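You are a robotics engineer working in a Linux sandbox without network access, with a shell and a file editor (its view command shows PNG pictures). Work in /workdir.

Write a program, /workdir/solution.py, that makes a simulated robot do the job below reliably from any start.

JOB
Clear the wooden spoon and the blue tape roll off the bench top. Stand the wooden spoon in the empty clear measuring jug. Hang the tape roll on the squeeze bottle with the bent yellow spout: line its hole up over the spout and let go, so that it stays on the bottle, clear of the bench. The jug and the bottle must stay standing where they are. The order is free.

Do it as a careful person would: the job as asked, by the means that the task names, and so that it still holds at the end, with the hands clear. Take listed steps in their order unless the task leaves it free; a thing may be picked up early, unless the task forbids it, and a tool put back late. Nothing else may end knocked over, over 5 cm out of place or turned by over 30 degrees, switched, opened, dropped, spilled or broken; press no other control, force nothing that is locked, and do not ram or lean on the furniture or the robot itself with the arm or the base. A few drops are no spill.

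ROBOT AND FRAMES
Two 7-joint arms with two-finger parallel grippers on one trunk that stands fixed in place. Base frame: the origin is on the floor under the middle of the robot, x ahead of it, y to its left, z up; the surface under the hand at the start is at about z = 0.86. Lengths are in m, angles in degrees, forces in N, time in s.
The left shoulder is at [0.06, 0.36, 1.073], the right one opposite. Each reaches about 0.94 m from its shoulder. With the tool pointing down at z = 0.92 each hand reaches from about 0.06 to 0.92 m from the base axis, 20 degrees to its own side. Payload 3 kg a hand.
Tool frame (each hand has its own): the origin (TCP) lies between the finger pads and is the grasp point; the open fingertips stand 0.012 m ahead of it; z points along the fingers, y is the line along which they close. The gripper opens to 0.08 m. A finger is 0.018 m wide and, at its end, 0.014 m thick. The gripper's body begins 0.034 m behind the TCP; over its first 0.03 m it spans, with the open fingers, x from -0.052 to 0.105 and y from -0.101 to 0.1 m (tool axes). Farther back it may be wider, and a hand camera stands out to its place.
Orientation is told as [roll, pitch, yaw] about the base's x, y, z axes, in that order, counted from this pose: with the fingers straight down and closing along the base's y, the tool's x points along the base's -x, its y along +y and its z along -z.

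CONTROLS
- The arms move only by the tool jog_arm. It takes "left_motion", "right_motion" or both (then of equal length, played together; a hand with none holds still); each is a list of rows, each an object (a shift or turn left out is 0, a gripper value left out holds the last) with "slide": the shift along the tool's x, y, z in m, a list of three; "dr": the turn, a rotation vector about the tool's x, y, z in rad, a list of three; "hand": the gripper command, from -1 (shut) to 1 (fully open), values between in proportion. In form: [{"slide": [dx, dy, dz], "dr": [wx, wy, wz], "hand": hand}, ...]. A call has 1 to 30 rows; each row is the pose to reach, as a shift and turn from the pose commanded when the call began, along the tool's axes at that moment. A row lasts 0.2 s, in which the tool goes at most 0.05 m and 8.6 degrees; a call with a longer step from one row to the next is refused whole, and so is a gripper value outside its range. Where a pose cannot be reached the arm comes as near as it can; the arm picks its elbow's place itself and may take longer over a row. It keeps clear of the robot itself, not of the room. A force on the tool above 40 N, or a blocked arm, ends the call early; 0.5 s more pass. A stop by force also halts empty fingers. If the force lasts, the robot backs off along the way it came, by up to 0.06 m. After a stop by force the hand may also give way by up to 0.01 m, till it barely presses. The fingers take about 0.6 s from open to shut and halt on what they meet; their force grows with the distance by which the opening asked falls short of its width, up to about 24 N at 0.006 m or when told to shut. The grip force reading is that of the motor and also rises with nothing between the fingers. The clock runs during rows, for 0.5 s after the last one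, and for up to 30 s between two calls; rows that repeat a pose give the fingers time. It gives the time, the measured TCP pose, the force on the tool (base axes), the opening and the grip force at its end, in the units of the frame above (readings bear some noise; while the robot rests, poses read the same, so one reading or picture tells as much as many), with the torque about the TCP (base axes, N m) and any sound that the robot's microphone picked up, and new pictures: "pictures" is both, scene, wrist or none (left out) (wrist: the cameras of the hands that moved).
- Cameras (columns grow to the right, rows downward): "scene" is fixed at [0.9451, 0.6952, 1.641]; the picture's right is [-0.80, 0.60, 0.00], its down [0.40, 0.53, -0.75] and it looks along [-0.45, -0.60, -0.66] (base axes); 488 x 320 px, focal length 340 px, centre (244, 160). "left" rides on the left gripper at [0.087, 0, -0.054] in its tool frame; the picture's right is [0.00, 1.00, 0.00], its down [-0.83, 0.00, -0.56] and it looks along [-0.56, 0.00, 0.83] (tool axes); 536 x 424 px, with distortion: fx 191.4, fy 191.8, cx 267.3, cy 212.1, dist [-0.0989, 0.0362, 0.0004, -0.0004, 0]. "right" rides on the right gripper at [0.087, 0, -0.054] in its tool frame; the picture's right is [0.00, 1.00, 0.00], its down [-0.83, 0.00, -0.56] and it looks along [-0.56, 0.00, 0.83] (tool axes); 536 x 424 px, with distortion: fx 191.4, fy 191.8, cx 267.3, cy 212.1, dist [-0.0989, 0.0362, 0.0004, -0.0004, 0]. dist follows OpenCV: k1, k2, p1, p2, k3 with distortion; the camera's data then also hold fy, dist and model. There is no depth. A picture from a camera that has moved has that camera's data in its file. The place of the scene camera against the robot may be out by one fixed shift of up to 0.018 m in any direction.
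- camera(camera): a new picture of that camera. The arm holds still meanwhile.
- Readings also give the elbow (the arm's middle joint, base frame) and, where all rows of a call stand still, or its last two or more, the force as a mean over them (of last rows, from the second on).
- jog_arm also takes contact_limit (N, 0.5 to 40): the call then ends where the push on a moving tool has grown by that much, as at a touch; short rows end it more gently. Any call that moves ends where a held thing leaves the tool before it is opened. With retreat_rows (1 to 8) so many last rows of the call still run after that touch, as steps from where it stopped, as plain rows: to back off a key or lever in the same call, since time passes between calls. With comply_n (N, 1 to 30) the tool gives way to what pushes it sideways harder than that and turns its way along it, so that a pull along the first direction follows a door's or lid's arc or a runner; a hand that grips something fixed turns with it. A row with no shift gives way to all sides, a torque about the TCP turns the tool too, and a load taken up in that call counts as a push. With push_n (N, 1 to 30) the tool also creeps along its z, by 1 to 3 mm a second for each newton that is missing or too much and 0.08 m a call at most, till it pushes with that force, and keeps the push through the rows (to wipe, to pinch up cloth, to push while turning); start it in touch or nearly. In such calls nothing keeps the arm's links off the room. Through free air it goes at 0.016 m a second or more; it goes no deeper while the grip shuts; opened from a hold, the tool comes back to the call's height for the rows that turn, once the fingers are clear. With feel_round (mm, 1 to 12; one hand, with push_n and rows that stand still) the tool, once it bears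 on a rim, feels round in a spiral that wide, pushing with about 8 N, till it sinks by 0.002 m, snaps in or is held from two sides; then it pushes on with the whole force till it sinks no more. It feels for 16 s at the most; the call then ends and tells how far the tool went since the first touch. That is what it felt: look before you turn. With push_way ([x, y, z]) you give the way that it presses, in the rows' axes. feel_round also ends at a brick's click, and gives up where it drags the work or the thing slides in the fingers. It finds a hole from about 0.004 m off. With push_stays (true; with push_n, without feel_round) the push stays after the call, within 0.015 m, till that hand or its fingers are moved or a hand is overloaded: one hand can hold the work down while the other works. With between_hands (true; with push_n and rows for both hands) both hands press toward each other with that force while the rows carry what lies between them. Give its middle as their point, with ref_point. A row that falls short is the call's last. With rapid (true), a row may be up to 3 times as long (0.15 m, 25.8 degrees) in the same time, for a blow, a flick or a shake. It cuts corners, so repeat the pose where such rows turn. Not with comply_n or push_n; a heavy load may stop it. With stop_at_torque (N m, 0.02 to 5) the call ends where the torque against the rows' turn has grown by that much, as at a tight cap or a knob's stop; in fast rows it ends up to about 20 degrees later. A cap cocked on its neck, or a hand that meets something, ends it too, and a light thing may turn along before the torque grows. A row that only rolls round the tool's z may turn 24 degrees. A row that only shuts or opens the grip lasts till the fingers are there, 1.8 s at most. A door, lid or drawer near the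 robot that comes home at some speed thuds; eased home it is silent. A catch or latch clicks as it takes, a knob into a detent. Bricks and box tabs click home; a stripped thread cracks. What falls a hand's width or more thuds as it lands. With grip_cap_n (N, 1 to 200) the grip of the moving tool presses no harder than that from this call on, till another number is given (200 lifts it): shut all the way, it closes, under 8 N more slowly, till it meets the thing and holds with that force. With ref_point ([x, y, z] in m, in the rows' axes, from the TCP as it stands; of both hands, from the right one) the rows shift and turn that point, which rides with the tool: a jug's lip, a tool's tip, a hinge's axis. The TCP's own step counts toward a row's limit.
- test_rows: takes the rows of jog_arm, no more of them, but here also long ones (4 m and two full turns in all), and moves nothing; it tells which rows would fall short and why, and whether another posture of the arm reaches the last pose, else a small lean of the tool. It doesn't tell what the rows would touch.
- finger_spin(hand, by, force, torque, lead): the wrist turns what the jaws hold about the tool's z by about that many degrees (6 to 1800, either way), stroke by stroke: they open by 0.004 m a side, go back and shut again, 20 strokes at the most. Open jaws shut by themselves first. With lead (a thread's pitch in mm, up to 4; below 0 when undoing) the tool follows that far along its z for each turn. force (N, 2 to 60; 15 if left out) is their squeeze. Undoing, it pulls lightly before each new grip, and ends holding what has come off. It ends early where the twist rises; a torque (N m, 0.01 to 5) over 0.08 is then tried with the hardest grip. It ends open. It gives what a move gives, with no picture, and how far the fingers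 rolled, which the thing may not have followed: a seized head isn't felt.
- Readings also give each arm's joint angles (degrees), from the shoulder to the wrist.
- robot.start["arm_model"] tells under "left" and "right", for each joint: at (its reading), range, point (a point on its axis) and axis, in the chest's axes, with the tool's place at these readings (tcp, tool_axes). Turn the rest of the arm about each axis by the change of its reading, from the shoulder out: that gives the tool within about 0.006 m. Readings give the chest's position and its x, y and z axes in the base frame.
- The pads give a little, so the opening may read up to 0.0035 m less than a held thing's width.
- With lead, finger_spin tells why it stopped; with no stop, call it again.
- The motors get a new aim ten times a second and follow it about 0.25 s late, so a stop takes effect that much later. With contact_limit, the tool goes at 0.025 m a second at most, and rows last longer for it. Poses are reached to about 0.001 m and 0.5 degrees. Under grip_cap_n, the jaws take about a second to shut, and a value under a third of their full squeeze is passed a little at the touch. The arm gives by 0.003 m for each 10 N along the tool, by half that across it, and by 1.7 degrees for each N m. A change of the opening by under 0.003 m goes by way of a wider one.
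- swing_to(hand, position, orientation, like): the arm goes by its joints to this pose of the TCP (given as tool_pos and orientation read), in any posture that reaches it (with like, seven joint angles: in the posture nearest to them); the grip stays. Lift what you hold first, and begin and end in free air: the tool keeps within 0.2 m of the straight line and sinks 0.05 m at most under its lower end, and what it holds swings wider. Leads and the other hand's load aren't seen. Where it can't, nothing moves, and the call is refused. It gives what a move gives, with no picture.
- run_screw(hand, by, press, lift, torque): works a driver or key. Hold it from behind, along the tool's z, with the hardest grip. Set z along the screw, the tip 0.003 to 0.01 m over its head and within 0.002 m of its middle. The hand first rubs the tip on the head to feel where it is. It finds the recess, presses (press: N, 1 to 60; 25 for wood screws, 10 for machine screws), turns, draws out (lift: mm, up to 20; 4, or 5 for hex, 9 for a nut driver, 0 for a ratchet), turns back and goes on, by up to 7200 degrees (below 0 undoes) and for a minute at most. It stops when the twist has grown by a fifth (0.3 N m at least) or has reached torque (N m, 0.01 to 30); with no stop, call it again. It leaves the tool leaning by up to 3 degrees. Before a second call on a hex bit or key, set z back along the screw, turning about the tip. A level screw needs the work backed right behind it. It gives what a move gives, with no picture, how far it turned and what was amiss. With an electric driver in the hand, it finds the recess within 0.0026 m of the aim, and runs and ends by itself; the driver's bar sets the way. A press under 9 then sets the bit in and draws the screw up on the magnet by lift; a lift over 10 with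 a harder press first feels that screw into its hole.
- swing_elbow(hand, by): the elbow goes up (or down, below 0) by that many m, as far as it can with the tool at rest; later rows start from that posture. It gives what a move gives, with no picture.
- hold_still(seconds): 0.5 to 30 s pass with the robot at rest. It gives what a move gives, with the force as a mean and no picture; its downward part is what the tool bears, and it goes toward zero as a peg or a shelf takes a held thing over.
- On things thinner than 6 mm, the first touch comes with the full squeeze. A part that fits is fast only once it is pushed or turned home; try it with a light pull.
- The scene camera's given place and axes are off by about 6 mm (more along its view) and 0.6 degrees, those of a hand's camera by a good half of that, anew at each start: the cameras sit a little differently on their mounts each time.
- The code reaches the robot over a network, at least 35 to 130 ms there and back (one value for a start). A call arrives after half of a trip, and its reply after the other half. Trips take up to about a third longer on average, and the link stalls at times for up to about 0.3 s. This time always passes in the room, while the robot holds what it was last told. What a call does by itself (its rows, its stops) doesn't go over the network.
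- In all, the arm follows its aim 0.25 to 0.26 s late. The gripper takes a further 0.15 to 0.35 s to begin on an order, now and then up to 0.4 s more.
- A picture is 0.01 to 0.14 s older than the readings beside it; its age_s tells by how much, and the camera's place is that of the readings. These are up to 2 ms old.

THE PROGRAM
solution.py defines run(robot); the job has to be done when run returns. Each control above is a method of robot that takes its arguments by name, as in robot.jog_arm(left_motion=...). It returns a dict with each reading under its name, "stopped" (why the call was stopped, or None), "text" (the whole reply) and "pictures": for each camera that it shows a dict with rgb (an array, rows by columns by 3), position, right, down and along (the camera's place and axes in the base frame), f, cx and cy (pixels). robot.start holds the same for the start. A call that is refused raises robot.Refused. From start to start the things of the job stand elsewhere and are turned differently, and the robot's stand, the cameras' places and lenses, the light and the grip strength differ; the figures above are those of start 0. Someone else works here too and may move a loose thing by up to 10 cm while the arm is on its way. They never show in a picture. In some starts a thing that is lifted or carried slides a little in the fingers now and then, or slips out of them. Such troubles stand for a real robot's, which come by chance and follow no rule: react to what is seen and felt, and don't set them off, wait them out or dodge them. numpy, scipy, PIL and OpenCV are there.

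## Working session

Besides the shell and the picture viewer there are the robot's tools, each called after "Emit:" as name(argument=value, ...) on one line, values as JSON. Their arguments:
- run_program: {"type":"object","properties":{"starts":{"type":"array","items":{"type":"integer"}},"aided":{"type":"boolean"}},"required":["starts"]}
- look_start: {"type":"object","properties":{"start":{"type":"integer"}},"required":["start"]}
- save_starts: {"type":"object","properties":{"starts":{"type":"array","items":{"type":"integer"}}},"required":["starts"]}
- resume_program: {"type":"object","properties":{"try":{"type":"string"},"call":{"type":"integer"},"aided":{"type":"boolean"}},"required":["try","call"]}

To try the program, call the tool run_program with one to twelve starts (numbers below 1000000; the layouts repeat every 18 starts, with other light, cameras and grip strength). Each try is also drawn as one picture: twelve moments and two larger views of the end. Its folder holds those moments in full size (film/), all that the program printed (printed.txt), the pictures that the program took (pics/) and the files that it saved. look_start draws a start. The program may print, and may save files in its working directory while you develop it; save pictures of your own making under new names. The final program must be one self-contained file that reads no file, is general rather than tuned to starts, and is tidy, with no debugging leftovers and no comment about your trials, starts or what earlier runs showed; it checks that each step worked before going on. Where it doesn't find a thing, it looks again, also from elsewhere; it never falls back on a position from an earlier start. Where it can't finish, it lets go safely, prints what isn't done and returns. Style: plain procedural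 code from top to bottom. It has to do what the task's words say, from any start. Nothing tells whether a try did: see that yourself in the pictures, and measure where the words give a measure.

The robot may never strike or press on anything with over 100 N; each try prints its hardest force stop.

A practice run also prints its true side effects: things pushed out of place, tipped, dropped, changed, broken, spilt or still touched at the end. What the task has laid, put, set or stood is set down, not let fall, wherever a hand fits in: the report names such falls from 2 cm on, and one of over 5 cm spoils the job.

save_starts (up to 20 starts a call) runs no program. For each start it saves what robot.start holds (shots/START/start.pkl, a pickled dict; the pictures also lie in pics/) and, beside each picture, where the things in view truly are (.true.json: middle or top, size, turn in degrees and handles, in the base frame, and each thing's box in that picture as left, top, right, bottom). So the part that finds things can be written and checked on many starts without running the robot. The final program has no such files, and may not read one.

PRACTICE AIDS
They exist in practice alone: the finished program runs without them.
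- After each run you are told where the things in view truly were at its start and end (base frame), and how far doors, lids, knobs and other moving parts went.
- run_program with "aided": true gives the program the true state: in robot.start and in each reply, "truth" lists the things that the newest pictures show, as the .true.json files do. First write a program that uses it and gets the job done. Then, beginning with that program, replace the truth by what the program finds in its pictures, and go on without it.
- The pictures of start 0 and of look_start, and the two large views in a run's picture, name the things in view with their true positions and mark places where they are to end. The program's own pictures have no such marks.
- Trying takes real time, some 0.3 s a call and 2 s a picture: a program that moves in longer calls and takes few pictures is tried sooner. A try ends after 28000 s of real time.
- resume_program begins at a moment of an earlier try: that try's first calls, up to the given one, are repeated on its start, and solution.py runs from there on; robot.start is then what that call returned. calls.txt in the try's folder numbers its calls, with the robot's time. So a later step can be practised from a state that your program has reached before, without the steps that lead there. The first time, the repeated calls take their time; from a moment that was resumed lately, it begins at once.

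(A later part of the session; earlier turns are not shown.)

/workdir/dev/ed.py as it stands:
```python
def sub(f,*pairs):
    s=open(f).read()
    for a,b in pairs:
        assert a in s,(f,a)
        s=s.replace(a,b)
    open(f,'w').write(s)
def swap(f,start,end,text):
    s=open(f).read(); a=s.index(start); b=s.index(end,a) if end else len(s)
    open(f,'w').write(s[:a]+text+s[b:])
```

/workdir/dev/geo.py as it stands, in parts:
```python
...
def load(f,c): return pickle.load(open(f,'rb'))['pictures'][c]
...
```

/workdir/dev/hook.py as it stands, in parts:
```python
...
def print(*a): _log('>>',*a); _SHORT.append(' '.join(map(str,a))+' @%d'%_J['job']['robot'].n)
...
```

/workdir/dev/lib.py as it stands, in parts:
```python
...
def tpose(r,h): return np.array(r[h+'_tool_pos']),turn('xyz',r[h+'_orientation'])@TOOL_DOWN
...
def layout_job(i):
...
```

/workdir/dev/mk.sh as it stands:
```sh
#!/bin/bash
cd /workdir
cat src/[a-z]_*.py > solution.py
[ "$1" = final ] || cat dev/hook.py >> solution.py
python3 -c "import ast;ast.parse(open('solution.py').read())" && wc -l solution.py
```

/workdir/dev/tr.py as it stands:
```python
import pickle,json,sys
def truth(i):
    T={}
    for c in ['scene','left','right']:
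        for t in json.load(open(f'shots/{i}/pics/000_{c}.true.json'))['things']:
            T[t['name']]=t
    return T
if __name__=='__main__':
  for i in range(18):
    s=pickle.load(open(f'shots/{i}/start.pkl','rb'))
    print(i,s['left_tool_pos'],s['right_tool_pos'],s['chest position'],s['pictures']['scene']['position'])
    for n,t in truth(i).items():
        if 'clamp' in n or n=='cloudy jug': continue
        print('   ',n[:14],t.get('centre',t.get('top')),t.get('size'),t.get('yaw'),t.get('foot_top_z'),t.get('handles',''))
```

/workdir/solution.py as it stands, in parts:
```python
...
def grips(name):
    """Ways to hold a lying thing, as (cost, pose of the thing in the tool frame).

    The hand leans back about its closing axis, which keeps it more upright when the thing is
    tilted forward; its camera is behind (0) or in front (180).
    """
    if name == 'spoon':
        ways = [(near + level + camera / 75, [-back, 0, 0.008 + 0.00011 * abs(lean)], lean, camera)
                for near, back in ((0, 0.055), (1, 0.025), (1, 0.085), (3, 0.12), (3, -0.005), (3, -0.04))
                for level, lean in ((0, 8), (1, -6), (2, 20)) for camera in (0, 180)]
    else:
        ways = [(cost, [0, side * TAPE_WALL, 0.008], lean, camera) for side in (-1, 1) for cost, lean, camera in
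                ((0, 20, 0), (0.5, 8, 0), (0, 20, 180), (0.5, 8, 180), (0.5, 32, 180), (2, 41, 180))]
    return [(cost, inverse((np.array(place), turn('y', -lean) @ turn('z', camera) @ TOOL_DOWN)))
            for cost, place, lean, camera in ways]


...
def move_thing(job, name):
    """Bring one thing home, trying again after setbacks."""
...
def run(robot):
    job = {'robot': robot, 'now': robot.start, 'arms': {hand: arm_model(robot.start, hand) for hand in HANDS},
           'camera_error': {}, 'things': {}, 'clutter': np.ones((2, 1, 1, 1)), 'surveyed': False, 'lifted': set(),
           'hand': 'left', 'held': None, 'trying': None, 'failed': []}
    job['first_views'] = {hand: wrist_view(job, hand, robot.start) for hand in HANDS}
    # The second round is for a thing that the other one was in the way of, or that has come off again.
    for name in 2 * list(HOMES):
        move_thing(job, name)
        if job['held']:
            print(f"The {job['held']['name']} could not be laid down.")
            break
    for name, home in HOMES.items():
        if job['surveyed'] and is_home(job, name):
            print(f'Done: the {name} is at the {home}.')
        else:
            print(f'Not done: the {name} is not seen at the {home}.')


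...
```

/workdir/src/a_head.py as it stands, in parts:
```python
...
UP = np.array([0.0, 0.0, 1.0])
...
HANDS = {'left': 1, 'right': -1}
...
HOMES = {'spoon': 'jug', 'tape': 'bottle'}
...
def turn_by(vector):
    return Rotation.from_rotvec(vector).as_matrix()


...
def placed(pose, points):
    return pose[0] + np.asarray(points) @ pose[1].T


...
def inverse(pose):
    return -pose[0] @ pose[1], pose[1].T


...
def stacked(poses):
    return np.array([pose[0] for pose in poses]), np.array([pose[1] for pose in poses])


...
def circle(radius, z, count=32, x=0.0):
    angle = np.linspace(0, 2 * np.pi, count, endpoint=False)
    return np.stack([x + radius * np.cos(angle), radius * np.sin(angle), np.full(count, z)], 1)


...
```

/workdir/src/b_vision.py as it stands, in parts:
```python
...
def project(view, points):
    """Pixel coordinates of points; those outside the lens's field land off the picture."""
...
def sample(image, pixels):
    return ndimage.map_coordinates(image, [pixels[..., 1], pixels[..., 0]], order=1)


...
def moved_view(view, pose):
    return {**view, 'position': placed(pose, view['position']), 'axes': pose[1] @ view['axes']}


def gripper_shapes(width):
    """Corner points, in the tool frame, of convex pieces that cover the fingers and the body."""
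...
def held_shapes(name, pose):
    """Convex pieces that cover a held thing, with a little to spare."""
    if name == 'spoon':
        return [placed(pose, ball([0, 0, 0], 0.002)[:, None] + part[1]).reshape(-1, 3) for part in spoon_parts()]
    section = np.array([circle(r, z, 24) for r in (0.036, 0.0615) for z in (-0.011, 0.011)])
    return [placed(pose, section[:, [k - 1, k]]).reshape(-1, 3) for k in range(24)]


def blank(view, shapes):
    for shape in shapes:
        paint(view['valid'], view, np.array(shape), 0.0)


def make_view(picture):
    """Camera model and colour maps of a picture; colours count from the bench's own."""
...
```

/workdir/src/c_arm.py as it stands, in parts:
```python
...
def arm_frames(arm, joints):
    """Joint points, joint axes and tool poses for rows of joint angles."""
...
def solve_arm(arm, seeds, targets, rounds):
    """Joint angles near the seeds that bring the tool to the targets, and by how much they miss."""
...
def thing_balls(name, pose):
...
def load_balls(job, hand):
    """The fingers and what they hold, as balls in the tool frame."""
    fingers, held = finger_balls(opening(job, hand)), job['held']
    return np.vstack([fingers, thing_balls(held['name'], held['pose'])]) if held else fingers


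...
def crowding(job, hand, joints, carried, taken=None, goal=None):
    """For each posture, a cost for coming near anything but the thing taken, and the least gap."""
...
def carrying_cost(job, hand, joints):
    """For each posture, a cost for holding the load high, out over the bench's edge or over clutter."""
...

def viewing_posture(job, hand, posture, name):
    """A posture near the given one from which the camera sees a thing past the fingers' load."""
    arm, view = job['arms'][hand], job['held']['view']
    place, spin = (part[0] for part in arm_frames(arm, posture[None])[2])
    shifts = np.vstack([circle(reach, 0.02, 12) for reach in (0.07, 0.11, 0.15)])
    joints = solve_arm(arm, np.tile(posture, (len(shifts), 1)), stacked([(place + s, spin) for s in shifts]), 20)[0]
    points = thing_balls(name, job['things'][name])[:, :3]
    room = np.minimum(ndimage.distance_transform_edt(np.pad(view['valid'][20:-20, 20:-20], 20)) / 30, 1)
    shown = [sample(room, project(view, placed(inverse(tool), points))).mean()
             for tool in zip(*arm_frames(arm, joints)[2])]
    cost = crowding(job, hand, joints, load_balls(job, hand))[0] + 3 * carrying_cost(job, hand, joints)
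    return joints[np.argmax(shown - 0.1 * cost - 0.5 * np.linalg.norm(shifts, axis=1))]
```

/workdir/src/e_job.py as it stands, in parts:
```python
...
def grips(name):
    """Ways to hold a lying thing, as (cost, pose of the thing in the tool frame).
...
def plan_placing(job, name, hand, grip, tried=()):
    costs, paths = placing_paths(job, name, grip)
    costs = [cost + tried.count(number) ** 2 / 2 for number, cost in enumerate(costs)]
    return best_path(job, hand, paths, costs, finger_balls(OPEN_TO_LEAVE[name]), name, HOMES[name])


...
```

View /workdir/pics/t47.png

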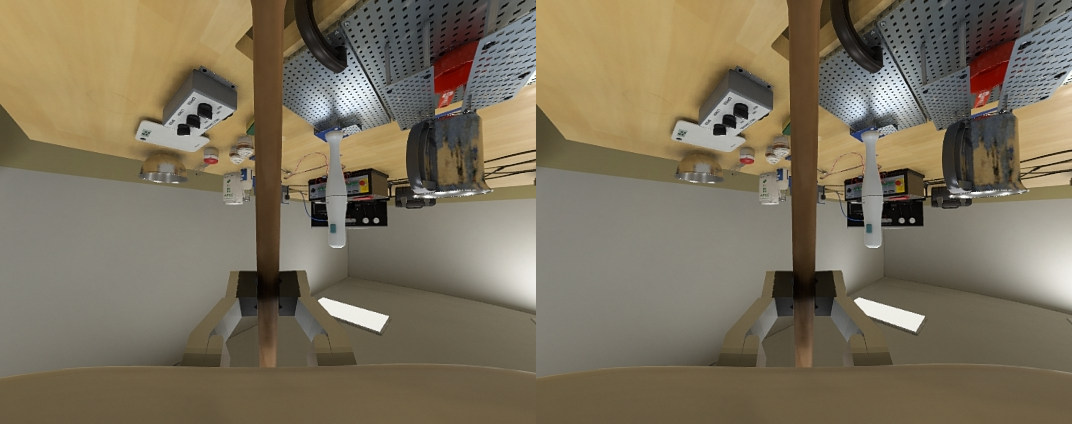

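```bash
cd /workdir; cat > dev/t48.py <<'EOF'
from lib import *
s=pickle.load(open('shots/0/start.pkl','rb'))
def one(i):
    job=layout_job(i); out=[]
    for name in HOMES:
      for hand in HANDS:
        for style,(c,g) in enumerate(grips(name)):
            if name=='spoon' and style not in (0,1,2,3,4,5,12,13,18,19,30,31): continue
            cost,num,q=plan_placing(job,name,hand,g)
            if cost>9: continue
            T=tpose(s,hand); v=moved_view(make_view(s['pictures'][hand]),inverse(T)); blank(v,gripper_shapes(.012 if name=='spoon' else .022)); blank(v,held_shapes(name,g))
            j={**job,'things':{k:p for k,p in job['things'].items() if k!=name},'held':{'name':name,'hand':hand,'pose':g,'view':v,'lay':job['things'][name]},'now':{**job['now'],hand+'_gripper_width':.012}}
            t0=time.time(); p=viewing_posture(j,hand,q,HOMES[name]); t=time.time()-t0
            tool=tuple(x[0] for x in arm_frames(job['arms'][hand],p[None])[2]); w=moved_view(v,tool); P=thing_balls(HOMES[name],job['things'][HOMES[name]])[:,:3]
            out.append((i,name,hand,style,cost,sample(w['valid'],project(w,P)).mean(),np.linalg.norm(P.mean(0)-w['position']),crowding(j,hand,p[None],load_balls(j,hand))[0][0],np.abs(p-q).max(),t))
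    return out
import multiprocessing as mp
R=sum(mp.Pool(2).map(one,range(18),1),[])
for name in HOMES:
    for st in sorted({r[3] for r in R if r[1]==name}):
        A=np.array([r[4:] for r in R if r[1]==name and r[3]==st]); print(name,st,len(A),'shown min/10%%/med %.2f %.2f %.2f'%tuple(np.percentile(A[:,1],[0,10,50])),'dist %.2f..%.2f'%(A[:,2].min(),A[:,2].max()),'crowd max %.1f'%A[:,3].max(),'dq med %.0f'%np.median(A[:,4]))
print(np.mean([r[-1] for r in R]))
EOF
time OMP_NUM_THREADS=1 python3 dev/t48.py
```

```text
spoon 0 25 shown min/10%/med 0.58 0.67 0.82 dist 0.35..0.39 crowd max 0.1 dq med 42
spoon 1 25 shown min/10%/med 0.00 0.00 0.39 dist 0.11..0.28 crowd max 0.1 dq med 34
spoon 2 25 shown min/10%/med 0.10 0.46 0.53 dist 0.34..0.38 crowd max 0.0 dq med 38
spoon 3 25 shown min/10%/med 0.00 0.00 0.00 dist 0.16..0.21 crowd max 0.0 dq med 20
spoon 4 25 shown min/10%/med 0.74 0.87 1.00 dist 0.34..0.39 crowd max 0.1 dq med 39
spoon 5 25 shown min/10%/med 0.52 0.61 0.75 dist 0.29..0.30 crowd max 0.0 dq med 30
spoon 12 25 shown min/10%/med 0.48 0.58 0.71 dist 0.37..0.42 crowd max 0.1 dq med 41
spoon 13 25 shown min/10%/med 0.00 0.00 0.00 dist 0.17..0.29 crowd max 0.0 dq med 20
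spoon 18 23 shown min/10%/med 0.42 0.46 0.58 dist 0.40..0.45 crowd max 0.1 dq med 41
spoon 19 23 shown min/10%/med 0.00 0.00 0.00 dist 0.27..0.28 crowd max 0.0 dq med 17
tape 0 17 shown min/10%/med 1.00 1.00 1.00 dist 0.18..0.24 crowd max 1.4 dq med 14
tape 1 17 shown min/10%/med 1.00 1.00 1.00 dist 0.19..0.24 crowd max 0.4 dq med 12
tape 2 18 shown min/10%/med 1.00 1.00 1.00 dist 0.19..0.27 crowd max 0.3 dq med 22
tape 3 17 shown min/10%/med 0.93 1.00 1.00 dist 0.18..0.26 crowd max 0.2 dq med 23
tape 4 19 shown min/10%/med 0.93 1.00 1.00 dist 0.17..0.27 crowd max 0.0 dq med 22
tape 5 17 shown min/10%/med 1.00 1.00 1.00 dist 0.20..0.24 crowd max 0.0 dq med 28
tape 6 21 shown min/10%/med 1.00 1.00 1.00 dist 0.16..0.22 crowd max 0.0 dq med 17
tape 7 17 shown min/10%/med 0.97 1.00 1.00 dist 0.20..0.25 crowd max 0.0 dq med 16
tape 8 20 shown min/10%/med 1.00 1.00 1.00 dist 0.18..0.22 crowd max 0.1 dq med 14
tape 9 18 shown min/10%/med 1.00 1.00 1.00 dist 0.17..0.23 crowd max 0.0 dq med 22
tape 10 19 shown min/10%/med 1.00 1.00 1.00 dist 0.19..0.25 crowd max 0.0 dq med 18
tape 11 19 shown min/10%/med 1.00 1.00 1.00 dist 0.20..0.24 crowd max 0.0 dq med 21
0.031256482934439056
real	1m14.908s
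user	2m16.591s
sys	0m4.683s
```

```bash
cd /workdir; cat > /tmp/e2.py <<'EOF'
exec(open('dev/ed.py').read())
swap('src/c_arm.py','def viewing_posture',None,'''def viewing_posture(job, hand, posture, name):
    """A posture near the given one from which the camera sees a thing past the fingers' load."""
    arm, view = job['arms'][hand], job['held']['view']
    place, spin = (part[0] for part in arm_frames(arm, posture[None])[2])
    shifts = np.vstack([circle(reach, 0.02, 12) for reach in (0.07, 0.11, 0.15)])
    changes = list(itertools.product(shifts, np.outer([0, 0.4, 0.8], np.cross(spin[:, 2], -UP))))
    poses = [(place + shift, turn_by(righting) @ spin) for shift, righting in changes]
    joints = solve_arm(arm, np.tile(posture, (len(poses), 1)), stacked(poses), 20)[0]
    points = thing_balls(name, job['things'][name])[:, :3]
    room = np.minimum(ndimage.distance_transform_edt(np.pad(view['valid'][20:-20, 20:-20], 20)) / 30, 1)
    shown = [sample(room, project(view, placed(inverse(tool), points))).mean()
             for tool in zip(*arm_frames(arm, joints)[2])]
    cost = crowding(job, hand, joints, load_balls(job, hand))[0] + 3 * carrying_cost(job, hand, joints)
    return joints[np.argmax(shown - 0.1 * cost - np.linalg.norm(changes, axis=2) @ [0.5, 0.15])]
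''')
EOF
python3 /tmp/e2.py; OMP_NUM_THREADS=1 python3 dev/t48.py | cut -c1-100 | sed -n '1,12p;17p;19p;23p'
```

```text
spoon 0 25 shown min/10%/med 1.00 1.00 1.00 dist 0.25..0.38 crowd max 0.0 dq med 42
spoon 1 25 shown min/10%/med 0.93 1.00 1.00 dist 0.22..0.33 crowd max 0.0 dq med 41
spoon 2 25 shown min/10%/med 0.81 0.95 1.00 dist 0.13..0.39 crowd max 1.2 dq med 40
spoon 3 25 shown min/10%/med 0.76 0.82 1.00 dist 0.12..0.32 crowd max 0.6 dq med 33
spoon 4 25 shown min/10%/med 1.00 1.00 1.00 dist 0.22..0.40 crowd max 0.4 dq med 24
spoon 5 25 shown min/10%/med 0.97 1.00 1.00 dist 0.19..0.34 crowd max 0.6 dq med 29
spoon 12 25 shown min/10%/med 1.00 1.00 1.00 dist 0.18..0.42 crowd max 0.0 dq med 41
spoon 13 25 shown min/10%/med 0.87 0.95 1.00 dist 0.19..0.35 crowd max 0.0 dq med 44
spoon 18 23 shown min/10%/med 1.00 1.00 1.00 dist 0.22..0.43 crowd max 0.0 dq med 31
spoon 19 23 shown min/10%/med 0.85 0.92 1.00 dist 0.18..0.37 crowd max 0.0 dq med 47
tape 0 17 shown min/10%/med 1.00 1.00 1.00 dist 0.18..0.24 crowd max 1.4 dq med 14
tape 1 17 shown min/10%/med 0.93 1.00 1.00 dist 0.19..0.24 crowd max 0.0 dq med 12
tape 6 21 shown min/10%/med 1.00 1.00 1.00 dist 0.16..0.22 crowd max 0.0 dq med 17
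tape 8 20 shown min/10%/med 1.00 1.00 1.00 dist 0.18..0.22 crowd max 0.1 dq med 14
0.05252178766394174
```

```bash
cd /workdir; bash dev/mk.sh; python3 - <<'EOF'
s=open('solution.py').read()
s=s.replace("near + level + camera / 75","near + level + (180 - camera) / 30")
s=s.replace("    for name in 2 * list(HOMES):\n        move_thing(job, name)","    for name in ['spoon']:\n        move_thing(job, name)")
open('solution.py','w').write(s)
EOF
```

```text
1401 solution.py
```

Emit:
run_program(starts=[2016,2019,2024,2027], aided=true)

```text
start 2016: the program ran to its end; ended at 176 s after 71 calls; force stops 0; side effects: none; picture: runs/044_start2016/film.png
truly, at the start (base frame, m): wooden spoon middle [0.586, -0.191, 0.868], turned 11.0 degrees; cloudy jug top [0.621, -0.419, 0.864], turned -107.0 degrees; masking tape roll middle [0.638, 0.416, 0.869], turned -83.0 degrees; wash bottle middle [0.575, 0.171, 0.965], turned 80.0 degrees; cloudy measuring jug middle [0.625, -0.406, 0.915], turned -107.0 degrees; upright clamp handle middle [0.907, 0.069, 1.062], slid to 0.0 (shut 0.0, open -0.043)
truly, at the end (base frame, m): wooden spoon middle [0.594, -0.371, 0.982], turned -65.0 degrees; cloudy jug top [0.621, -0.42, 0.864], turned -107.0 degrees; masking tape roll middle [0.638, 0.416, 0.869], turned -83.0 degrees; wash bottle middle [0.575, 0.171, 0.965], turned 80.0 degrees
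truly, parts that move: upright clamp handle slides from 0 (shut) to -43 (open) mm: 0 at the start, 0 to 0 on the way, 0 at the end; upright clamp screw turns from 0 (shut) to 3700 (open) degrees: 7.3 at the start, 7.3 to 7.3 on the way, 7.3 at the end; upright clamp pad slides from -58 (shut) to 42 (open) mm: 0.1 at the start, 0.1 to 0.1 on the way, 0.1 at the end; dispenser trigger turns from 0 (shut) to 8 (open) degrees: -0 at the start, -0 to -0 on the way, -0 at the end; upper belt switch turns from -50 (shut) to 50 (open) degrees: 0 at the start, 0 to 0 on the way, 0 at the end; lower belt switch turns from -50 (shut) to 50 (open) degrees: 0 at the start, 0 to 0 on the way, 0 at the end; belt speed switch turns from -45 (shut) to 45 (open) degrees: -45 at the start, -45 to -45 on the way, -45 at the end; middle clamp screw turns from 0 (shut) to 3700 (open) degrees: 7.3 at the start, 7.3 to 7.3 on the way, 7.3 at the end
Setback: the spoon has been moved @21
Done: the spoon is at the jug. @71
Not done: the tape is not seen at the bottle. @71

start 2019: the program ran to its end; ended at 179 s after 72 calls; force stops 0; side effects: none; picture: runs/044_start2019/film.png
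truly, at the start (base frame, m): wooden spoon middle [0.636, -0.007, 0.868], turned -17.0 degrees; cloudy jug top [0.617, -0.42, 0.864], turned 50.0 degrees; masking tape roll middle [0.693, 0.394, 0.869], turned -100.0 degrees; wash bottle middle [0.65, 0.164, 0.965], turned -67.0 degrees; cloudy measuring jug middle [0.608, -0.43, 0.915], turned 50.0 degrees; upright clamp handle middle [0.907, 0.069, 1.062], slid to 0.0 (shut 0.0, open -0.043)
truly, at the end (base frame, m): wooden spoon middle [0.596, -0.369, 0.983], turned -69.0 degrees; masking tape roll middle [0.693, 0.394, 0.869], turned -100.0 degrees; wash bottle middle [0.65, 0.164, 0.965], turned -67.0 degrees
truly, parts that move: upright clamp handle slides from 0 (shut) to -43 (open) mm: 0 at the start, 0 to 0 on the way, 0 at the end; upright clamp screw turns from 0 (shut) to 3700 (open) degrees: 7.3 at the start, 7.3 to 7.3 on the way, 7.3 at the end; upright clamp pad slides from -58 (shut) to 42 (open) mm: 0.1 at the start, 0.1 to 0.1 on the way, 0.1 at the end; dispenser trigger turns from 0 (shut) to 8 (open) degrees: -0 at the start, -0 to -0 on the way, -0 at the end; upper belt switch turns from -50 (shut) to 50 (open) degrees: 0 at the start, 0 to 0 on the way, 0 at the end; lower belt switch turns from -50 (shut) to 50 (open) degrees: 0 at the start, 0 to 0 on the way, 0 at the end; belt speed switch turns from -45 (shut) to 45 (open) degrees: -45 at the start, -45 to -45 on the way, -45 at the end; middle clamp screw turns from 0 (shut) to 3700 (open) degrees: 7.3 at the start, 7.3 to 7.3 on the way, 7.3 at the end
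Setback: the spoon is not in the fingers @23
Done: the spoon is at the jug. @72
Not done: the tape is not seen at the bottle. @72

start 2024: the program ran to its end; ended at 169 s after 68 calls; force stops 0; side effects: none; picture: runs/044_start2024/film.png
truly, at the start (base frame, m): wooden spoon middle [0.558, 0.012, 0.868], turned -89.0 degrees; cloudy jug top [0.585, -0.247, 0.864], turned 3.0 degrees; masking tape roll middle [0.72, 0.443, 0.869], turned -150.0 degrees; wash bottle middle [0.532, 0.226, 0.965], turned -168.0 degrees; cloudy measuring jug middle [0.572, -0.248, 0.915], turned 3.0 degrees; upright clamp handle middle [0.857, 0.069, 1.062], slid to 0.0 (shut 0.0, open -0.043); upright clamp screw middle [0.868, 0.068, 0.986], turned to 7.3 degrees (shut 0.0, open 3700.0); dispenser trigger middle [0.987, -0.17, 1.057], turned to -0.0 degrees (shut 0.0, open 8.0)
truly, at the end (base frame, m): wooden spoon middle [0.555, -0.202, 0.983], turned -56.0 degrees; cloudy jug top [0.585, -0.247, 0.864], turned 3.0 degrees; masking tape roll middle [0.72, 0.443, 0.869], turned -150.0 degrees; wash bottle middle [0.532, 0.226, 0.965], turned -168.0 degrees
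truly, parts that move: upright clamp handle slides from 0 (shut) to -43 (open) mm: 0 at the start, 0 to 0 on the way, 0 at the end; upright clamp screw turns from 0 (shut) to 3700 (open) degrees: 7.3 at the start, 7.3 to 7.3 on the way, 7.3 at the end; dispenser trigger turns from 0 (shut) to 8 (open) degrees: -0 at the start, -0 to -0 on the way, -0 at the end; upright clamp pad slides from -58 (shut) to 42 (open) mm: 0.1 at the start, 0.1 to 0.1 on the way, 0.1 at the end; upper belt switch turns from -50 (shut) to 50 (open) degrees: 0 at the start, 0 to 0 on the way, 0 at the end; lower belt switch turns from -50 (shut) to 50 (open) degrees: 0 at the start, 0 to 0 on the way, 0 at the end; belt speed switch turns from -45 (shut) to 45 (open) degrees: -45 at the start, -45 to -45 on the way, -45 at the end; middle clamp screw turns from 0 (shut) to 3700 (open) degrees: 7.3 at the start, 7.3 to 7.3 on the way, 7.3 at the end
Setback: the spoon has been moved @20
Done: the spoon is at the jug. @68
Not done: the tape is not seen at the bottle. @68

start 2027: the program ran to its end; ended at 163 s after 67 calls; force stops 0; side effects: none; picture: runs/044_start2027/film.png
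truly, at the start (base frame, m): wooden spoon middle [0.563, 0.124, 0.868], turned -131.0 degrees; cloudy jug top [0.559, -0.233, 0.864], turned -14.0 degrees; masking tape roll middle [0.557, 0.434, 0.869], turned -18.0 degrees; wash bottle middle [0.73, 0.249, 0.965], turned -90.0 degrees; cloudy measuring jug middle [0.546, -0.23, 0.915], turned -14.0 degrees
truly, at the end (base frame, m): wooden spoon middle [0.523, -0.194, 0.983], turned -47.0 degrees; masking tape roll middle [0.557, 0.434, 0.869], turned -18.0 degrees; wash bottle middle [0.73, 0.249, 0.965], turned -90.0 degrees
truly, parts that move: upright clamp handle slides from 0 (shut) to -43 (open) mm: 0 at the start, 0 to 0 on the way, 0 at the end; upright clamp screw turns from 0 (shut) to 3700 (open) degrees: 7.3 at the start, 7.3 to 7.3 on the way, 7.3 at the end; upright clamp pad slides from -58 (shut) to 42 (open) mm: 0.1 at the start, 0.1 to 0.1 on the way, 0.1 at the end; dispenser trigger turns from 0 (shut) to 8 (open) degrees: -0 at the start, -0 to -0 on the way, -0 at the end; upper belt switch turns from -50 (shut) to 50 (open) degrees: 0 at the start, 0 to 0 on the way, 0 at the end; lower belt switch turns from -50 (shut) to 50 (open) degrees: 0 at the start, 0 to 0 on the way, 0 at the end; belt speed switch turns from -45 (shut) to 45 (open) degrees: -45 at the start, -45 to -45 on the way, -45 at the end; middle clamp screw turns from 0 (shut) to 3700 (open) degrees: 7.3 at the start, 7.3 to 7.3 on the way, 7.3 at the end
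Setback: the spoon has been moved @19
Done: the spoon is at the jug. @67
Not done: the tape is not seen at the bottle. @67
```

```bash
cd /workdir; for s in 2016 2019 2024 2027; do echo == $s; grep "^plan\|refit.*jug\|^place\|STOP\|>> Set" runs/044_start$s/log.txt | cut -c1-110; done
```

```text
== 2016
plan spoon cost 1.5 ('right', 'style', 1, 'path', 0, [11.0, -3.0, 8.0, 142.0, -1.0, 33.0, -171.0]) t 31.5
>> Setback: the spoon has been moved
plan spoon cost 4.7 ('right', 'style', 13, 'path', 0, [9.0, -5.0, 2.0, 145.0, 1.0, 33.0, -185.0]) t 92.0
place 15 [ -18.    9.    5.   92.   40.  111. -125.]
  refit 48 jug s0.54 [-0.3  0. ] 0.0 err [-1  1 -1]
place 15 [ -18.    9.    5.   91.   40.  111. -125.]
== 2019
plan spoon cost 1.7 ('right', 'style', 13, 'path', 0, [45.0, 18.0, -7.0, 113.0, -7.0, 45.0, -120.0]) t 31.1
STOP 23 60.6 stopped in row 10 (right hand): the held thing left the tool; the commanded pose is now the measu
>> Setback: the spoon is not in the fingers
plan spoon cost 1.4 ('right', 'style', 1, 'path', 0, [42.0, 19.0, -6.0, 111.0, -6.0, 46.0, -123.0]) t 94.1
place 4 [ -21.   10.    6.   94.   42.  107. -123.]
  refit 49 jug s0.75 [ 2.2 -6.2] 0.0 err [ 0 -6 -1]
place 4 [ -20.    9.    6.   94.   38.  105. -123.]
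== 2024
plan spoon cost 1.0 ('right', 'style', 1, 'path', 0, [43.0, 27.0, -1.0, 95.0, -6.0, 63.0, -46.0]) t 31.6
>> Setback: the spoon has been moved
plan spoon cost 1.6 ('right', 'style', 13, 'path', 0, [47.0, 20.0, -1.0, 106.0, -6.0, 59.0, -43.0]) t 86.1
place 8 [   2.    3.    2.  101.   44.  105. -121.]
  refit 46 jug s0.61 [0.4 0.5] -0.0 err [-1  1 -1]
place 8 [   2.    3.    2.  100.   45.  105. -121.]
== 2027
plan spoon cost 0.9 ('left', 'style', 1, 'path', 0, [16.0, 13.0, 2.0, 118.0, 9.0, 53.0, 62.0]) t 30.5
>> Setback: the spoon has been moved
plan spoon cost 1.0 ('right', 'style', 1, 'path', 0, [43.0, 44.0, -5.0, 67.0, 2.0, 77.0, -12.0]) t 82.5
place 10 [   2.    3.    2.  103.   40.  109. -129.]
  refit 45 jug s0.57 [ 5.2 -0.7] -0.0 err [ 5 -1 -1]
place 10 [   1.    4.    3.  101.   40.  110. -129.]
```

```bash
cd /workdir; bash dev/mk.sh
```

```text
1401 solution.py
```

Emit:
run_program(starts=[3036,3037,3038,3039,3040,3041,3042,3043,3044,3045,3046,3047])

```text
start 3036: the program ran to its end; ended at 453 s after 179 calls; force stops 0; side effects: none; picture: runs/045_start3036/film.png
truly, at the start (base frame, m): wooden spoon middle [0.648, -0.013, 0.868], turned -51.0 degrees; cloudy jug top [0.518, -0.356, 0.864], turned 155.0 degrees; masking tape roll middle [0.697, 0.393, 0.869], turned 9.0 degrees; wash bottle middle [0.557, 0.195, 0.965], turned 54.0 degrees; cloudy measuring jug middle [0.53, -0.362, 0.915], turned 155.0 degrees
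truly, at the end (base frame, m): wooden spoon middle [0.494, -0.307, 0.983], turned -65.0 degrees; masking tape roll middle [0.555, 0.194, 1.004], turned -51.0 degrees; wash bottle middle [0.557, 0.195, 0.965], turned 54.0 degrees
truly, parts that move: upright clamp handle slides from 0 (shut) to -43 (open) mm: 0 at the start, 0 to 0 on the way, 0 at the end; upright clamp screw turns from 0 (shut) to 3700 (open) degrees: 7.3 at the start, 7.3 to 7.3 on the way, 7.3 at the end; upright clamp pad slides from -58 (shut) to 42 (open) mm: 0.1 at the start, 0.1 to 0.1 on the way, 0.1 at the end; dispenser trigger turns from 0 (shut) to 8 (open) degrees: -0 at the start, -0 to -0 on the way, -0 at the end; upper belt switch turns from -50 (shut) to 50 (open) degrees: 0 at the start, 0 to 0 on the way, 0 at the end; lower belt switch turns from -50 (shut) to 50 (open) degrees: 0 at the start, 0 to 0 on the way, 0 at the end; belt speed switch turns from -45 (shut) to 45 (open) degrees: -45 at the start, -45 to -45 on the way, -45 at the end; middle clamp screw turns from 0 (shut) to 3700 (open) degrees: 7.3 at the start, 7.3 to 7.3 on the way, 7.3 at the end
Setback: the tape is not in the fingers @59
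Setback: the tape is not in the fingers @80
Setback: the tape is not in the fingers @103
Setback: the tape is not in the fingers @125
Done: the spoon is at the jug. @179
Done: the tape is at the bottle. @179

start 3037: the program ran to its end; ended at 217 s after 89 calls; force stops 0; side effects: none; picture: runs/045_start3037/film.png
truly, at the start (base frame, m): wooden spoon middle [0.681, 0.027, 0.868], turned 15.0 degrees; cloudy jug top [0.628, -0.144, 0.864], turned 89.0 degrees; masking tape roll middle [0.883, 0.249, 0.869], turned 32.0 degrees; wash bottle middle [0.673, 0.338, 0.965], turned 40.0 degrees; cloudy measuring jug middle [0.628, -0.157, 0.915], turned 89.0 degrees
truly, at the end (base frame, m): wooden spoon middle [0.591, -0.105, 0.982], turned -46.0 degrees; cloudy jug top [0.628, -0.144, 0.864], turned 89.0 degrees; masking tape roll middle [0.671, 0.336, 1.004], turned -79.0 degrees; wash bottle middle [0.673, 0.338, 0.965], turned 40.0 degrees
truly, parts that move: upright clamp handle slides from 0 (shut) to -43 (open) mm: 0 at the start, 0 to 0 on the way, 0 at the end; upright clamp screw turns from 0 (shut) to 3700 (open) degrees: 7.3 at the start, 7.3 to 7.3 on the way, 7.3 at the end; upper belt switch turns from -50 (shut) to 50 (open) degrees: 0 at the start, 0 to 0 on the way, 0 at the end; lower belt switch turns from -50 (shut) to 50 (open) degrees: 0 at the start, 0 to 0 on the way, 0 at the end; belt speed switch turns from -45 (shut) to 45 (open) degrees: -45 at the start, -45 to -45 on the way, -45 at the end; upright clamp pad slides from -58 (shut) to 42 (open) mm: 0.1 at the start, 0.1 to 0.1 on the way, 0.1 at the end; middle clamp screw turns from 0 (shut) to 3700 (open) degrees: 7.3 at the start,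 7.3 to 7.3 on the way, 7.3 at the end; dispenser trigger turns from 0 (shut) to 8 (open) degrees: -0 at the start, -0 to -0 on the way, -0 at the end
Done: the spoon is at the jug. @89
Done: the tape is at the bottle. @89

start 3038: the program ran to its end; ended at 208 s after 87 calls; force stops 0; side effects: none; picture: runs/045_start3038/film.png
truly, at the start (base frame, m): wooden spoon middle [0.536, -0.118, 0.868], turned 136.0 degrees; cloudy jug top [0.583, -0.375, 0.864], turned -34.0 degrees; masking tape roll middle [0.673, 0.208, 0.869], turned -7.0 degrees; wash bottle middle [0.521, 0.346, 0.965], turned -45.0 degrees; cloudy measuring jug middle [0.572, -0.368, 0.915], turned -34.0 degrees
truly, at the end (base frame, m): wooden spoon middle [0.553, -0.421, 0.982], turned 56.0 degrees; cloudy jug top [0.583, -0.375, 0.864], turned -34.0 degrees; masking tape roll middle [0.521, 0.349, 1.004], turned -85.0 degrees; wash bottle middle [0.521, 0.346, 0.965], turned -45.0 degrees
truly, parts that move: upright clamp handle slides from 0 (shut) to -43 (open) mm: 0 at the start, 0 to 0 on the way, 0 at the end; upright clamp screw turns from 0 (shut) to 3700 (open) degrees: 7.3 at the start, 7.3 to 7.3 on the way, 7.3 at the end; upright clamp pad slides from -58 (shut) to 42 (open) mm: 0.1 at the start, 0.1 to 0.1 on the way, 0.1 at the end; dispenser trigger turns from 0 (shut) to 8 (open) degrees: -0 at the start, -0 to -0 on the way, -0 at the end; upper belt switch turns from -50 (shut) to 50 (open) degrees: 0 at the start, 0 to 0 on the way, 0 at the end; lower belt switch turns from -50 (shut) to 50 (open) degrees: 0 at the start, 0 to 0 on the way, 0 at the end; belt speed switch turns from -45 (shut) to 45 (open) degrees: -45 at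 the start, -45 to -45 on the way, -45 at the end; middle clamp screw turns from 0 (shut) to 3700 (open) degrees: 7.3 at the start, 7.3 to 7.3 on the way, 7.3 at the end
Done: the spoon is at the jug. @87
Done: the tape is at the bottle. @87

start 3039: the program ran to its end; ended at 214 s after 90 calls; force stops 0; side effects: none; picture: runs/045_start3039/film.png
truly, at the start (base frame, m): wooden spoon middle [0.61, 0.002, 0.868], turned -33.0 degrees; cloudy jug top [0.574, -0.263, 0.864], turned -70.0 degrees; masking tape roll middle [0.808, 0.465, 0.869], turned -53.0 degrees; wash bottle middle [0.598, 0.268, 0.965], turned -154.0 degrees; cloudy measuring jug middle [0.569, -0.251, 0.915], turned -70.0 degrees
truly, at the end (base frame, m): wooden spoon middle [0.532, -0.229, 0.983], turned -39.0 degrees; masking tape roll middle [0.598, 0.269, 1.004], turned -177.0 degrees; wash bottle middle [0.598, 0.268, 0.965], turned -154.0 degrees
truly, parts that move: upright clamp handle slides from 0 (shut) to -43 (open) mm: 0 at the start, 0 to 0 on the way, 0 at the end; upright clamp screw turns from 0 (shut) to 3700 (open) degrees: 7.3 at the start, 7.3 to 7.3 on the way, 7.3 at the end; upright clamp pad slides from -58 (shut) to 42 (open) mm: 0.1 at the start, 0.1 to 0.1 on the way, 0.1 at the end; dispenser trigger turns from 0 (shut) to 8 (open) degrees: -0 at the start, -0 to -0 on the way, -0 at the end; upper belt switch turns from -50 (shut) to 50 (open) degrees: 0 at the start, 0 to 0 on the way, 0 at the end; lower belt switch turns from -50 (shut) to 50 (open) degrees: 0 at the start, 0 to 0 on the way, 0 at the end; belt speed switch turns from -45 (shut) to 45 (open) degrees: -45 at the start, -45 to -45 on the way, -45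 at the end; middle clamp screw turns from 0 (shut) to 3700 (open) degrees: 7.3 at the start, 7.3 to 7.3 on the way, 7.3 at the end
Done: the spoon is at the jug. @90
Done: the tape is at the bottle. @90

start 3040: the program ran to its end; ended at 213 s after 89 calls; force stops 0; side effects: none; picture: runs/045_start3040/film.png
truly, at the start (base frame, m): wooden spoon middle [0.619, 0.064, 0.868], turned -4.0 degrees; cloudy jug top [0.718, -0.347, 0.864], turned 52.0 degrees; masking tape roll middle [0.865, 0.418, 0.869], turned 70.0 degrees; wash bottle middle [0.666, 0.359, 0.965], turned 167.0 degrees
truly, at the end (base frame, m): wooden spoon middle [0.694, -0.298, 0.983], turned -65.0 degrees; masking tape roll middle [0.668, 0.36, 1.004], turned 179.0 degrees; wash bottle middle [0.666, 0.359, 0.965], turned 167.0 degrees
truly, parts that move: upright clamp handle slides from 0 (shut) to -43 (open) mm: 0 at the start, 0 to 0 on the way, 0 at the end; upright clamp screw turns from 0 (shut) to 3700 (open) degrees: 7.3 at the start, 7.3 to 7.3 on the way, 7.3 at the end; upper belt switch turns from -50 (shut) to 50 (open) degrees: 0 at the start, 0 to 0 on the way, 0 at the end; lower belt switch turns from -50 (shut) to 50 (open) degrees: 0 at the start, 0 to 0 on the way, 0 at the end; belt speed switch turns from -45 (shut) to 45 (open) degrees: -45 at the start, -45 to -45 on the way, -45 at the end; upright clamp pad slides from -58 (shut) to 42 (open) mm: 0.1 at the start, 0.1 to 0.1 on the way, 0.1 at the end; middle clamp screw turns from 0 (shut) to 3700 (open) degrees: 7.3 at the start, 7.3 to 7.3 on the way, 7.3 at the end; dispenser trigger turns from 0 (shut) to 8 (open) degrees: -0 at the start, -0 to -0 on the way,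 -0 at the end
Done: the spoon is at the jug. @89
Done: the tape is at the bottle. @89

start 3041: the program ran to its end; ended at 218 s after 88 calls; force stops 0; side effects: none; picture: runs/045_start3041/film.png
truly, at the start (base frame, m): wooden spoon middle [0.6, -0.018, 0.868], turned 153.0 degrees; cloudy jug top [0.536, -0.191, 0.864], turned 0.0 degrees; masking tape roll middle [0.684, 0.416, 0.869], turned 122.0 degrees; wash bottle middle [0.57, 0.251, 0.965], turned 58.0 degrees; cloudy measuring jug middle [0.523, -0.191, 0.915], turned 0.0 degrees; upright clamp handle middle [0.907, 0.069, 1.062], slid to 0.0 (shut 0.0, open -0.043)
truly, at the end (base frame, m): wooden spoon middle [0.526, -0.253, 0.982], turned 74.0 degrees; cloudy jug top [0.541, -0.2, 0.864], turned -13.0 degrees; masking tape roll middle [0.578, 0.248, 1.004], turned 0.0 degrees; wash bottle middle [0.57, 0.251, 0.965], turned 58.0 degrees
truly, parts that move: upright clamp handle slides from 0 (shut) to -43 (open) mm: 0 at the start, 0 to 0 on the way, 0 at the end; upright clamp screw turns from 0 (shut) to 3700 (open) degrees: 7.3 at the start, 7.3 to 7.3 on the way, 7.3 at the end; upright clamp pad slides from -58 (shut) to 42 (open) mm: 0.1 at the start, 0.1 to 0.1 on the way, 0.1 at the end; dispenser trigger turns from 0 (shut) to 8 (open) degrees: -0 at the start, -0 to -0 on the way, -0 at the end; upper belt switch turns from -50 (shut) to 50 (open) degrees: 0 at the start, 0 to 0 on the way, 0 at the end; lower belt switch turns from -50 (shut) to 50 (open) degrees: 0 at the start, 0 to 0 on the way, 0 at the end; belt speed switch turns from -45 (shut) to 45 (open) degrees: -45 at the start, -45 to -45 on the way, -45 at the end; middle clamp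 screw turns from 0 (shut) to 3700 (open) degrees: 7.3 at the start, 7.3 to 7.3 on the way, 7.3 at the end
Done: the spoon is at the jug. @88
Done: the tape is at the bottle. @88

start 3042: the program ran to its end; ended at 213 s after 91 calls; force stops 0; side effects: tape roll was dropped, not set down; picture: runs/045_start3042/film.png
truly, at the start (base frame, m): wooden spoon middle [0.586, -0.191, 0.868], turned 11.0 degrees; cloudy jug top [0.621, -0.419, 0.864], turned -107.0 degrees; masking tape roll middle [0.638, 0.416, 0.869], turned -83.0 degrees; wash bottle middle [0.575, 0.171, 0.965], turned 80.0 degrees
truly, at the end (base frame, m): wooden spoon middle [0.596, -0.371, 0.982], turned -64.0 degrees; masking tape roll middle [0.577, 0.185, 0.869], turned 170.0 degrees; wash bottle middle [0.575, 0.171, 0.965], turned 79.0 degrees
truly, parts that move: upright clamp handle slides from 0 (shut) to -43 (open) mm: 0 at the start, 0 to 0 on the way, 0 at the end; upright clamp screw turns from 0 (shut) to 3700 (open) degrees: 7.3 at the start, 7.3 to 7.3 on the way, 7.3 at the end; upright clamp pad slides from -58 (shut) to 42 (open) mm: 0.1 at the start, 0.1 to 0.1 on the way, 0.1 at the end; dispenser trigger turns from 0 (shut) to 8 (open) degrees: -0 at the start, -0 to -0 on the way, -0 at the end; upper belt switch turns from -50 (shut) to 50 (open) degrees: 0 at the start, 0 to 0 on the way, 0 at the end; lower belt switch turns from -50 (shut) to 50 (open) degrees: 0 at the start, 0 to 0 on the way, 0 at the end; belt speed switch turns from -45 (shut) to 45 (open) degrees: -45 at the start, -45 to -45 on the way, -45 at the end; middle clamp screw turns from 0 (shut) to 3700 (open) degrees: 7.3 at the start, 7.3 to 7.3 on the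 way, 7.3 at the end
Impasse: no hand can get at the tape @91
Impasse: no hand can get at the tape @91
Done: the spoon is at the jug. @91
Not done: the tape is not seen at the bottle. @91

start 3043: the program ran to its end; ended at 417 s after 159 calls; force stops 0; side effects: none; picture: runs/045_start3043/film.png
truly, at the start (base frame, m): wooden spoon middle [0.783, -0.043, 0.868], turned -97.0 degrees; cloudy jug top [0.607, -0.212, 0.864], turned 15.0 degrees; masking tape roll middle [0.611, 0.215, 0.869], turned -138.0 degrees; wash bottle middle [0.779, 0.188, 0.965], turned -121.0 degrees; cloudy measuring jug middle [0.594, -0.215, 0.915], turned 15.0 degrees
truly, at the end (base frame, m): wooden spoon middle [0.645, -0.251, 0.983], turned 136.0 degrees; masking tape roll middle [0.78, 0.19, 1.004], turned 178.0 degrees; wash bottle middle [0.779, 0.188, 0.965], turned -121.0 degrees
truly, parts that move: upright clamp handle slides from 0 (shut) to -43 (open) mm: 0 at the start, 0 to 0 on the way, 0 at the end; upright clamp screw turns from 0 (shut) to 3700 (open) degrees: 7.3 at the start, 7.3 to 7.3 on the way, 7.3 at the end; upper belt switch turns from -50 (shut) to 50 (open) degrees: 0 at the start, 0 to 0 on the way, 0 at the end; lower belt switch turns from -50 (shut) to 50 (open) degrees: 0 at the start, 0 to 0 on the way, 0 at the end; belt speed switch turns from -45 (shut) to 45 (open) degrees: -45 at the start, -45 to -45 on the way, -45 at the end; upright clamp pad slides from -58 (shut) to 42 (open) mm: 0.1 at the start, 0.1 to 0.1 on the way, 0.1 at the end; middle clamp screw turns from 0 (shut) to 3700 (open) degrees: 7.3 at the start, 7.3 to 7.3 on the way, 7.3 at the end; right clamp screw turns from 0 (shut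) to 3700 (open) degrees: 7.3 at the start, 7.3 to 7.3 on the way, 7.3 at the end
Setback: the tape is not in the fingers @83
Setback: the tape is not in the fingers @105
While backing out: the left hand ended 0.060 m and 0 degrees short of its aim @106
Done: the spoon is at the jug. @159
Done: the tape is at the bottle. @159

start 3044: the program ran to its end; ended at 271 s after 108 calls; force stops 0; side effects: none; picture: runs/045_start3044/film.png
truly, at the start (base frame, m): wooden spoon middle [0.49, -0.005, 0.868], turned -75.0 degrees; cloudy jug top [0.5, -0.417, 0.864], turned -17.0 degrees; masking tape roll middle [0.534, 0.344, 0.869], turned 104.0 degrees; wash bottle middle [0.641, 0.177, 0.965], turned -95.0 degrees; upright clamp handle middle [0.807, 0.069, 1.062], slid to 0.0 (shut 0.0, open -0.043); upright clamp screw middle [0.818, 0.068, 0.986], turned to 7.3 degrees (shut 0.0, open 3700.0); cloudy measuring jug middle [0.487, -0.413, 0.915], turned -17.0 degrees
truly, at the end (base frame, m): wooden spoon middle [0.475, -0.369, 0.983], turned -61.0 degrees; cloudy jug top [0.5, -0.418, 0.864], turned -17.0 degrees; masking tape roll middle [0.646, 0.178, 1.004], turned 36.0 degrees; wash bottle middle [0.641, 0.177, 0.965], turned -95.0 degrees; cloudy measuring jug middle [0.488, -0.414, 0.915], turned -17.0 degrees
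truly, parts that move: upright clamp handle slides from 0 (shut) to -43 (open) mm: 0 at the start, 0 to 0 on the way, 0 at the end; upright clamp screw turns from 0 (shut) to 3700 (open) degrees: 7.3 at the start, 7.3 to 7.3 on the way, 7.3 at the end; upright clamp pad slides from -58 (shut) to 42 (open) mm: 0.1 at the start, 0.1 to 0.1 on the way, 0.1 at the end; dispenser trigger turns from 0 (shut) to 8 (open) degrees: -0 at the start, -0 to -0 on the way, -0 at the end; upper belt switch turns from -50 (shut) to 50 (open) degrees: 0 at the start, 0 to 0 on the way, 0 at the end; lower belt switch turns from -50 (shut) to 50 (open) degrees: 0 at the start, 0 to 0 on the way, 0 at the end; belt speed switch turns from -45 (shut) to 45 (open) degrees: -45 at the start, -45 to -45 on the way, -45 at the end; middle clamp screw turns from 0 (shut) to 3700 (open) degrees: 7.3 at the start, 7.3 to 7.3 on the way, 7.3 at the end
Setback: the spoon has been moved @19
Done: the spoon is at the jug. @108
Done: the tape is at the bottle. @108

start 3045: the program ran to its end; ended at 240 s after 99 calls; force stops 0; side effects: none; picture: runs/045_start3045/film.png
truly, at the start (base frame, m): wooden spoon middle [0.636, -0.007, 0.868], turned -17.0 degrees; cloudy jug top [0.617, -0.42, 0.864], turned 50.0 degrees; masking tape roll middle [0.693, 0.394, 0.869], turned -100.0 degrees; wash bottle middle [0.65, 0.164, 0.965], turned -67.0 degrees; cloudy measuring jug middle [0.608, -0.43, 0.915], turned 50.0 degrees; upright clamp handle middle [0.907, 0.069, 1.062], slid to 0.0 (shut 0.0, open -0.043)
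truly, at the end (base frame, m): wooden spoon middle [0.587, -0.375, 0.983], turned -56.0 degrees; cloudy jug top [0.617, -0.42, 0.864], turned 50.0 degrees; masking tape roll middle [0.651, 0.166, 1.004], turned -131.0 degrees; wash bottle middle [0.65, 0.164, 0.965], turned -67.0 degrees
truly, parts that move: upright clamp handle slides from 0 (shut) to -43 (open) mm: 0 at the start, 0 to 0 on the way, 0 at the end; upright clamp screw turns from 0 (shut) to 3700 (open) degrees: 7.3 at the start, 7.3 to 7.3 on the way, 7.3 at the end; upright clamp pad slides from -58 (shut) to 42 (open) mm: 0.1 at the start, 0.1 to 0.1 on the way, 0.1 at the end; dispenser trigger turns from 0 (shut) to 8 (open) degrees: -0 at the start, -0 to -0 on the way, -0 at the end; upper belt switch turns from -50 (shut) to 50 (open) degrees: 0 at the start, 0 to 0 on the way, 0 at the end; lower belt switch turns from -50 (shut) to 50 (open) degrees: 0 at the start, 0 to 0 on the way, 0 at the end; belt speed switch turns from -45 (shut) to 45 (open) degrees: -45 at the start, -45 to -45 on the way, -45 at the end; middle clamp screw turns from 0 (shut) to 3700 (open) degrees: 7.3 at the start, 7.3 to 7.3 on the way, 7.3 at the end
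Setback: the spoon has shifted in the fingers @33
Done: the spoon is at the jug. @99
Done: the tape is at the bottle. @99

start 3046: the program ran to its end; ended at 326 s after 132 calls; force stops 0; side effects: none; picture: runs/045_start3046/film.png
truly, at the start (base frame, m): wooden spoon middle [0.717, -0.019, 0.868], turned -48.0 degrees; cloudy jug top [0.68, -0.431, 0.864], turned -31.0 degrees; masking tape roll middle [0.621, 0.449, 0.869], turned -155.0 degrees; wash bottle middle [0.57, 0.29, 0.965], turned 62.0 degrees; cloudy measuring jug middle [0.669, -0.424, 0.915], turned -31.0 degrees
truly, at the end (base frame, m): wooden spoon middle [0.657, -0.382, 0.983], turned -66.0 degrees; masking tape roll middle [0.572, 0.288, 1.004], turned 179.0 degrees; wash bottle middle [0.571, 0.29, 0.965], turned 62.0 degrees
truly, parts that move: upright clamp handle slides from 0 (shut) to -43 (open) mm: 0 at the start, 0 to 0 on the way, 0 at the end; upright clamp screw turns from 0 (shut) to 3700 (open) degrees: 7.3 at the start, 7.3 to 7.3 on the way, 7.3 at the end; upper belt switch turns from -50 (shut) to 50 (open) degrees: 0 at the start, 0 to 0 on the way, 0 at the end; lower belt switch turns from -50 (shut) to 50 (open) degrees: 0 at the start, 0 to 0 on the way, 0 at the end; belt speed switch turns from -45 (shut) to 45 (open) degrees: -45 at the start, -45 to -45 on the way, -45 at the end; upright clamp pad slides from -58 (shut) to 42 (open) mm: 0.1 at the start, 0.1 to 0.1 on the way, 0.1 at the end; middle clamp screw turns from 0 (shut) to 3700 (open) degrees: 7.3 at the start, 7.3 to 7.3 on the way, 7.3 at the end; right clamp screw turns from 0 (shut) to 3700 (open) degrees: 7.3 at the start, 7.3 to 7.3 on the way, 7.3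 at the end
Setback: the spoon has been moved @20
Setback: the tape is not in the fingers @76
Done: the spoon is at the jug. @132
Done: the tape is at the bottle. @132

start 3047: the program ran to its end; ended at 442 s after 169 calls; force stops 0; side effects: none; picture: runs/045_start3047/film.png
truly, at the start (base frame, m): wooden spoon middle [0.732, -0.047, 0.868], turned -91.0 degrees; cloudy jug top [0.575, -0.185, 0.864], turned 21.0 degrees; masking tape roll middle [0.743, 0.331, 0.869], turned -23.0 degrees; wash bottle middle [0.592, 0.005, 0.965], turned -108.0 degrees; cloudy measuring jug middle [0.563, -0.19, 0.915], turned 21.0 degrees; upright clamp handle middle [0.907, 0.019, 1.062], slid to 0.0 (shut 0.0, open -0.043); dispenser trigger middle [1.037, -0.22, 1.057], turned to -0.0 degrees (shut 0.0, open 8.0)
truly, at the end (base frame, m): wooden spoon middle [0.614, -0.222, 0.983], turned 140.0 degrees; masking tape roll middle [0.591, 0.007, 1.004], turned -103.0 degrees; wash bottle middle [0.592, 0.005, 0.965], turned -108.0 degrees
truly, parts that move: upright clamp handle slides from 0 (shut) to -43 (open) mm: 0 at the start, 0 to 0 on the way, 0 at the end; dispenser trigger turns from 0 (shut) to 8 (open) degrees: -0 at the start, -0 to -0 on the way, -0 at the end; upright clamp screw turns from 0 (shut) to 3700 (open) degrees: 7.3 at the start, 7.3 to 7.3 on the way, 7.3 at the end; upright clamp pad slides from -58 (shut) to 42 (open) mm: 0.1 at the start, 0.1 to 0.1 on the way, 0.1 at the end; upper belt switch turns from -50 (shut) to 50 (open) degrees: 0 at the start, 0 to 0 on the way, 0 at the end; lower belt switch turns from -50 (shut) to 50 (open) degrees: 0 at the start, 0 to 0 on the way, 0 at the end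; belt speed switch turns from -45 (shut) to 45 (open) degrees: -45 at the start, -45 to -45 on the way, -45 at the end; middle clamp screw turns from 0 (shut) to 3700 (open) degrees: 7.3 at the start, 7.3 to 7.3 on the way, 7.3 at the end
Setback: the spoon cannot be brought home in this grip @27
Setback: the spoon is not in the fingers @56
Setback: the spoon is not in the fingers @80
Done: the spoon is at the jug. @169
Done: the tape is at the bottle. @169
```

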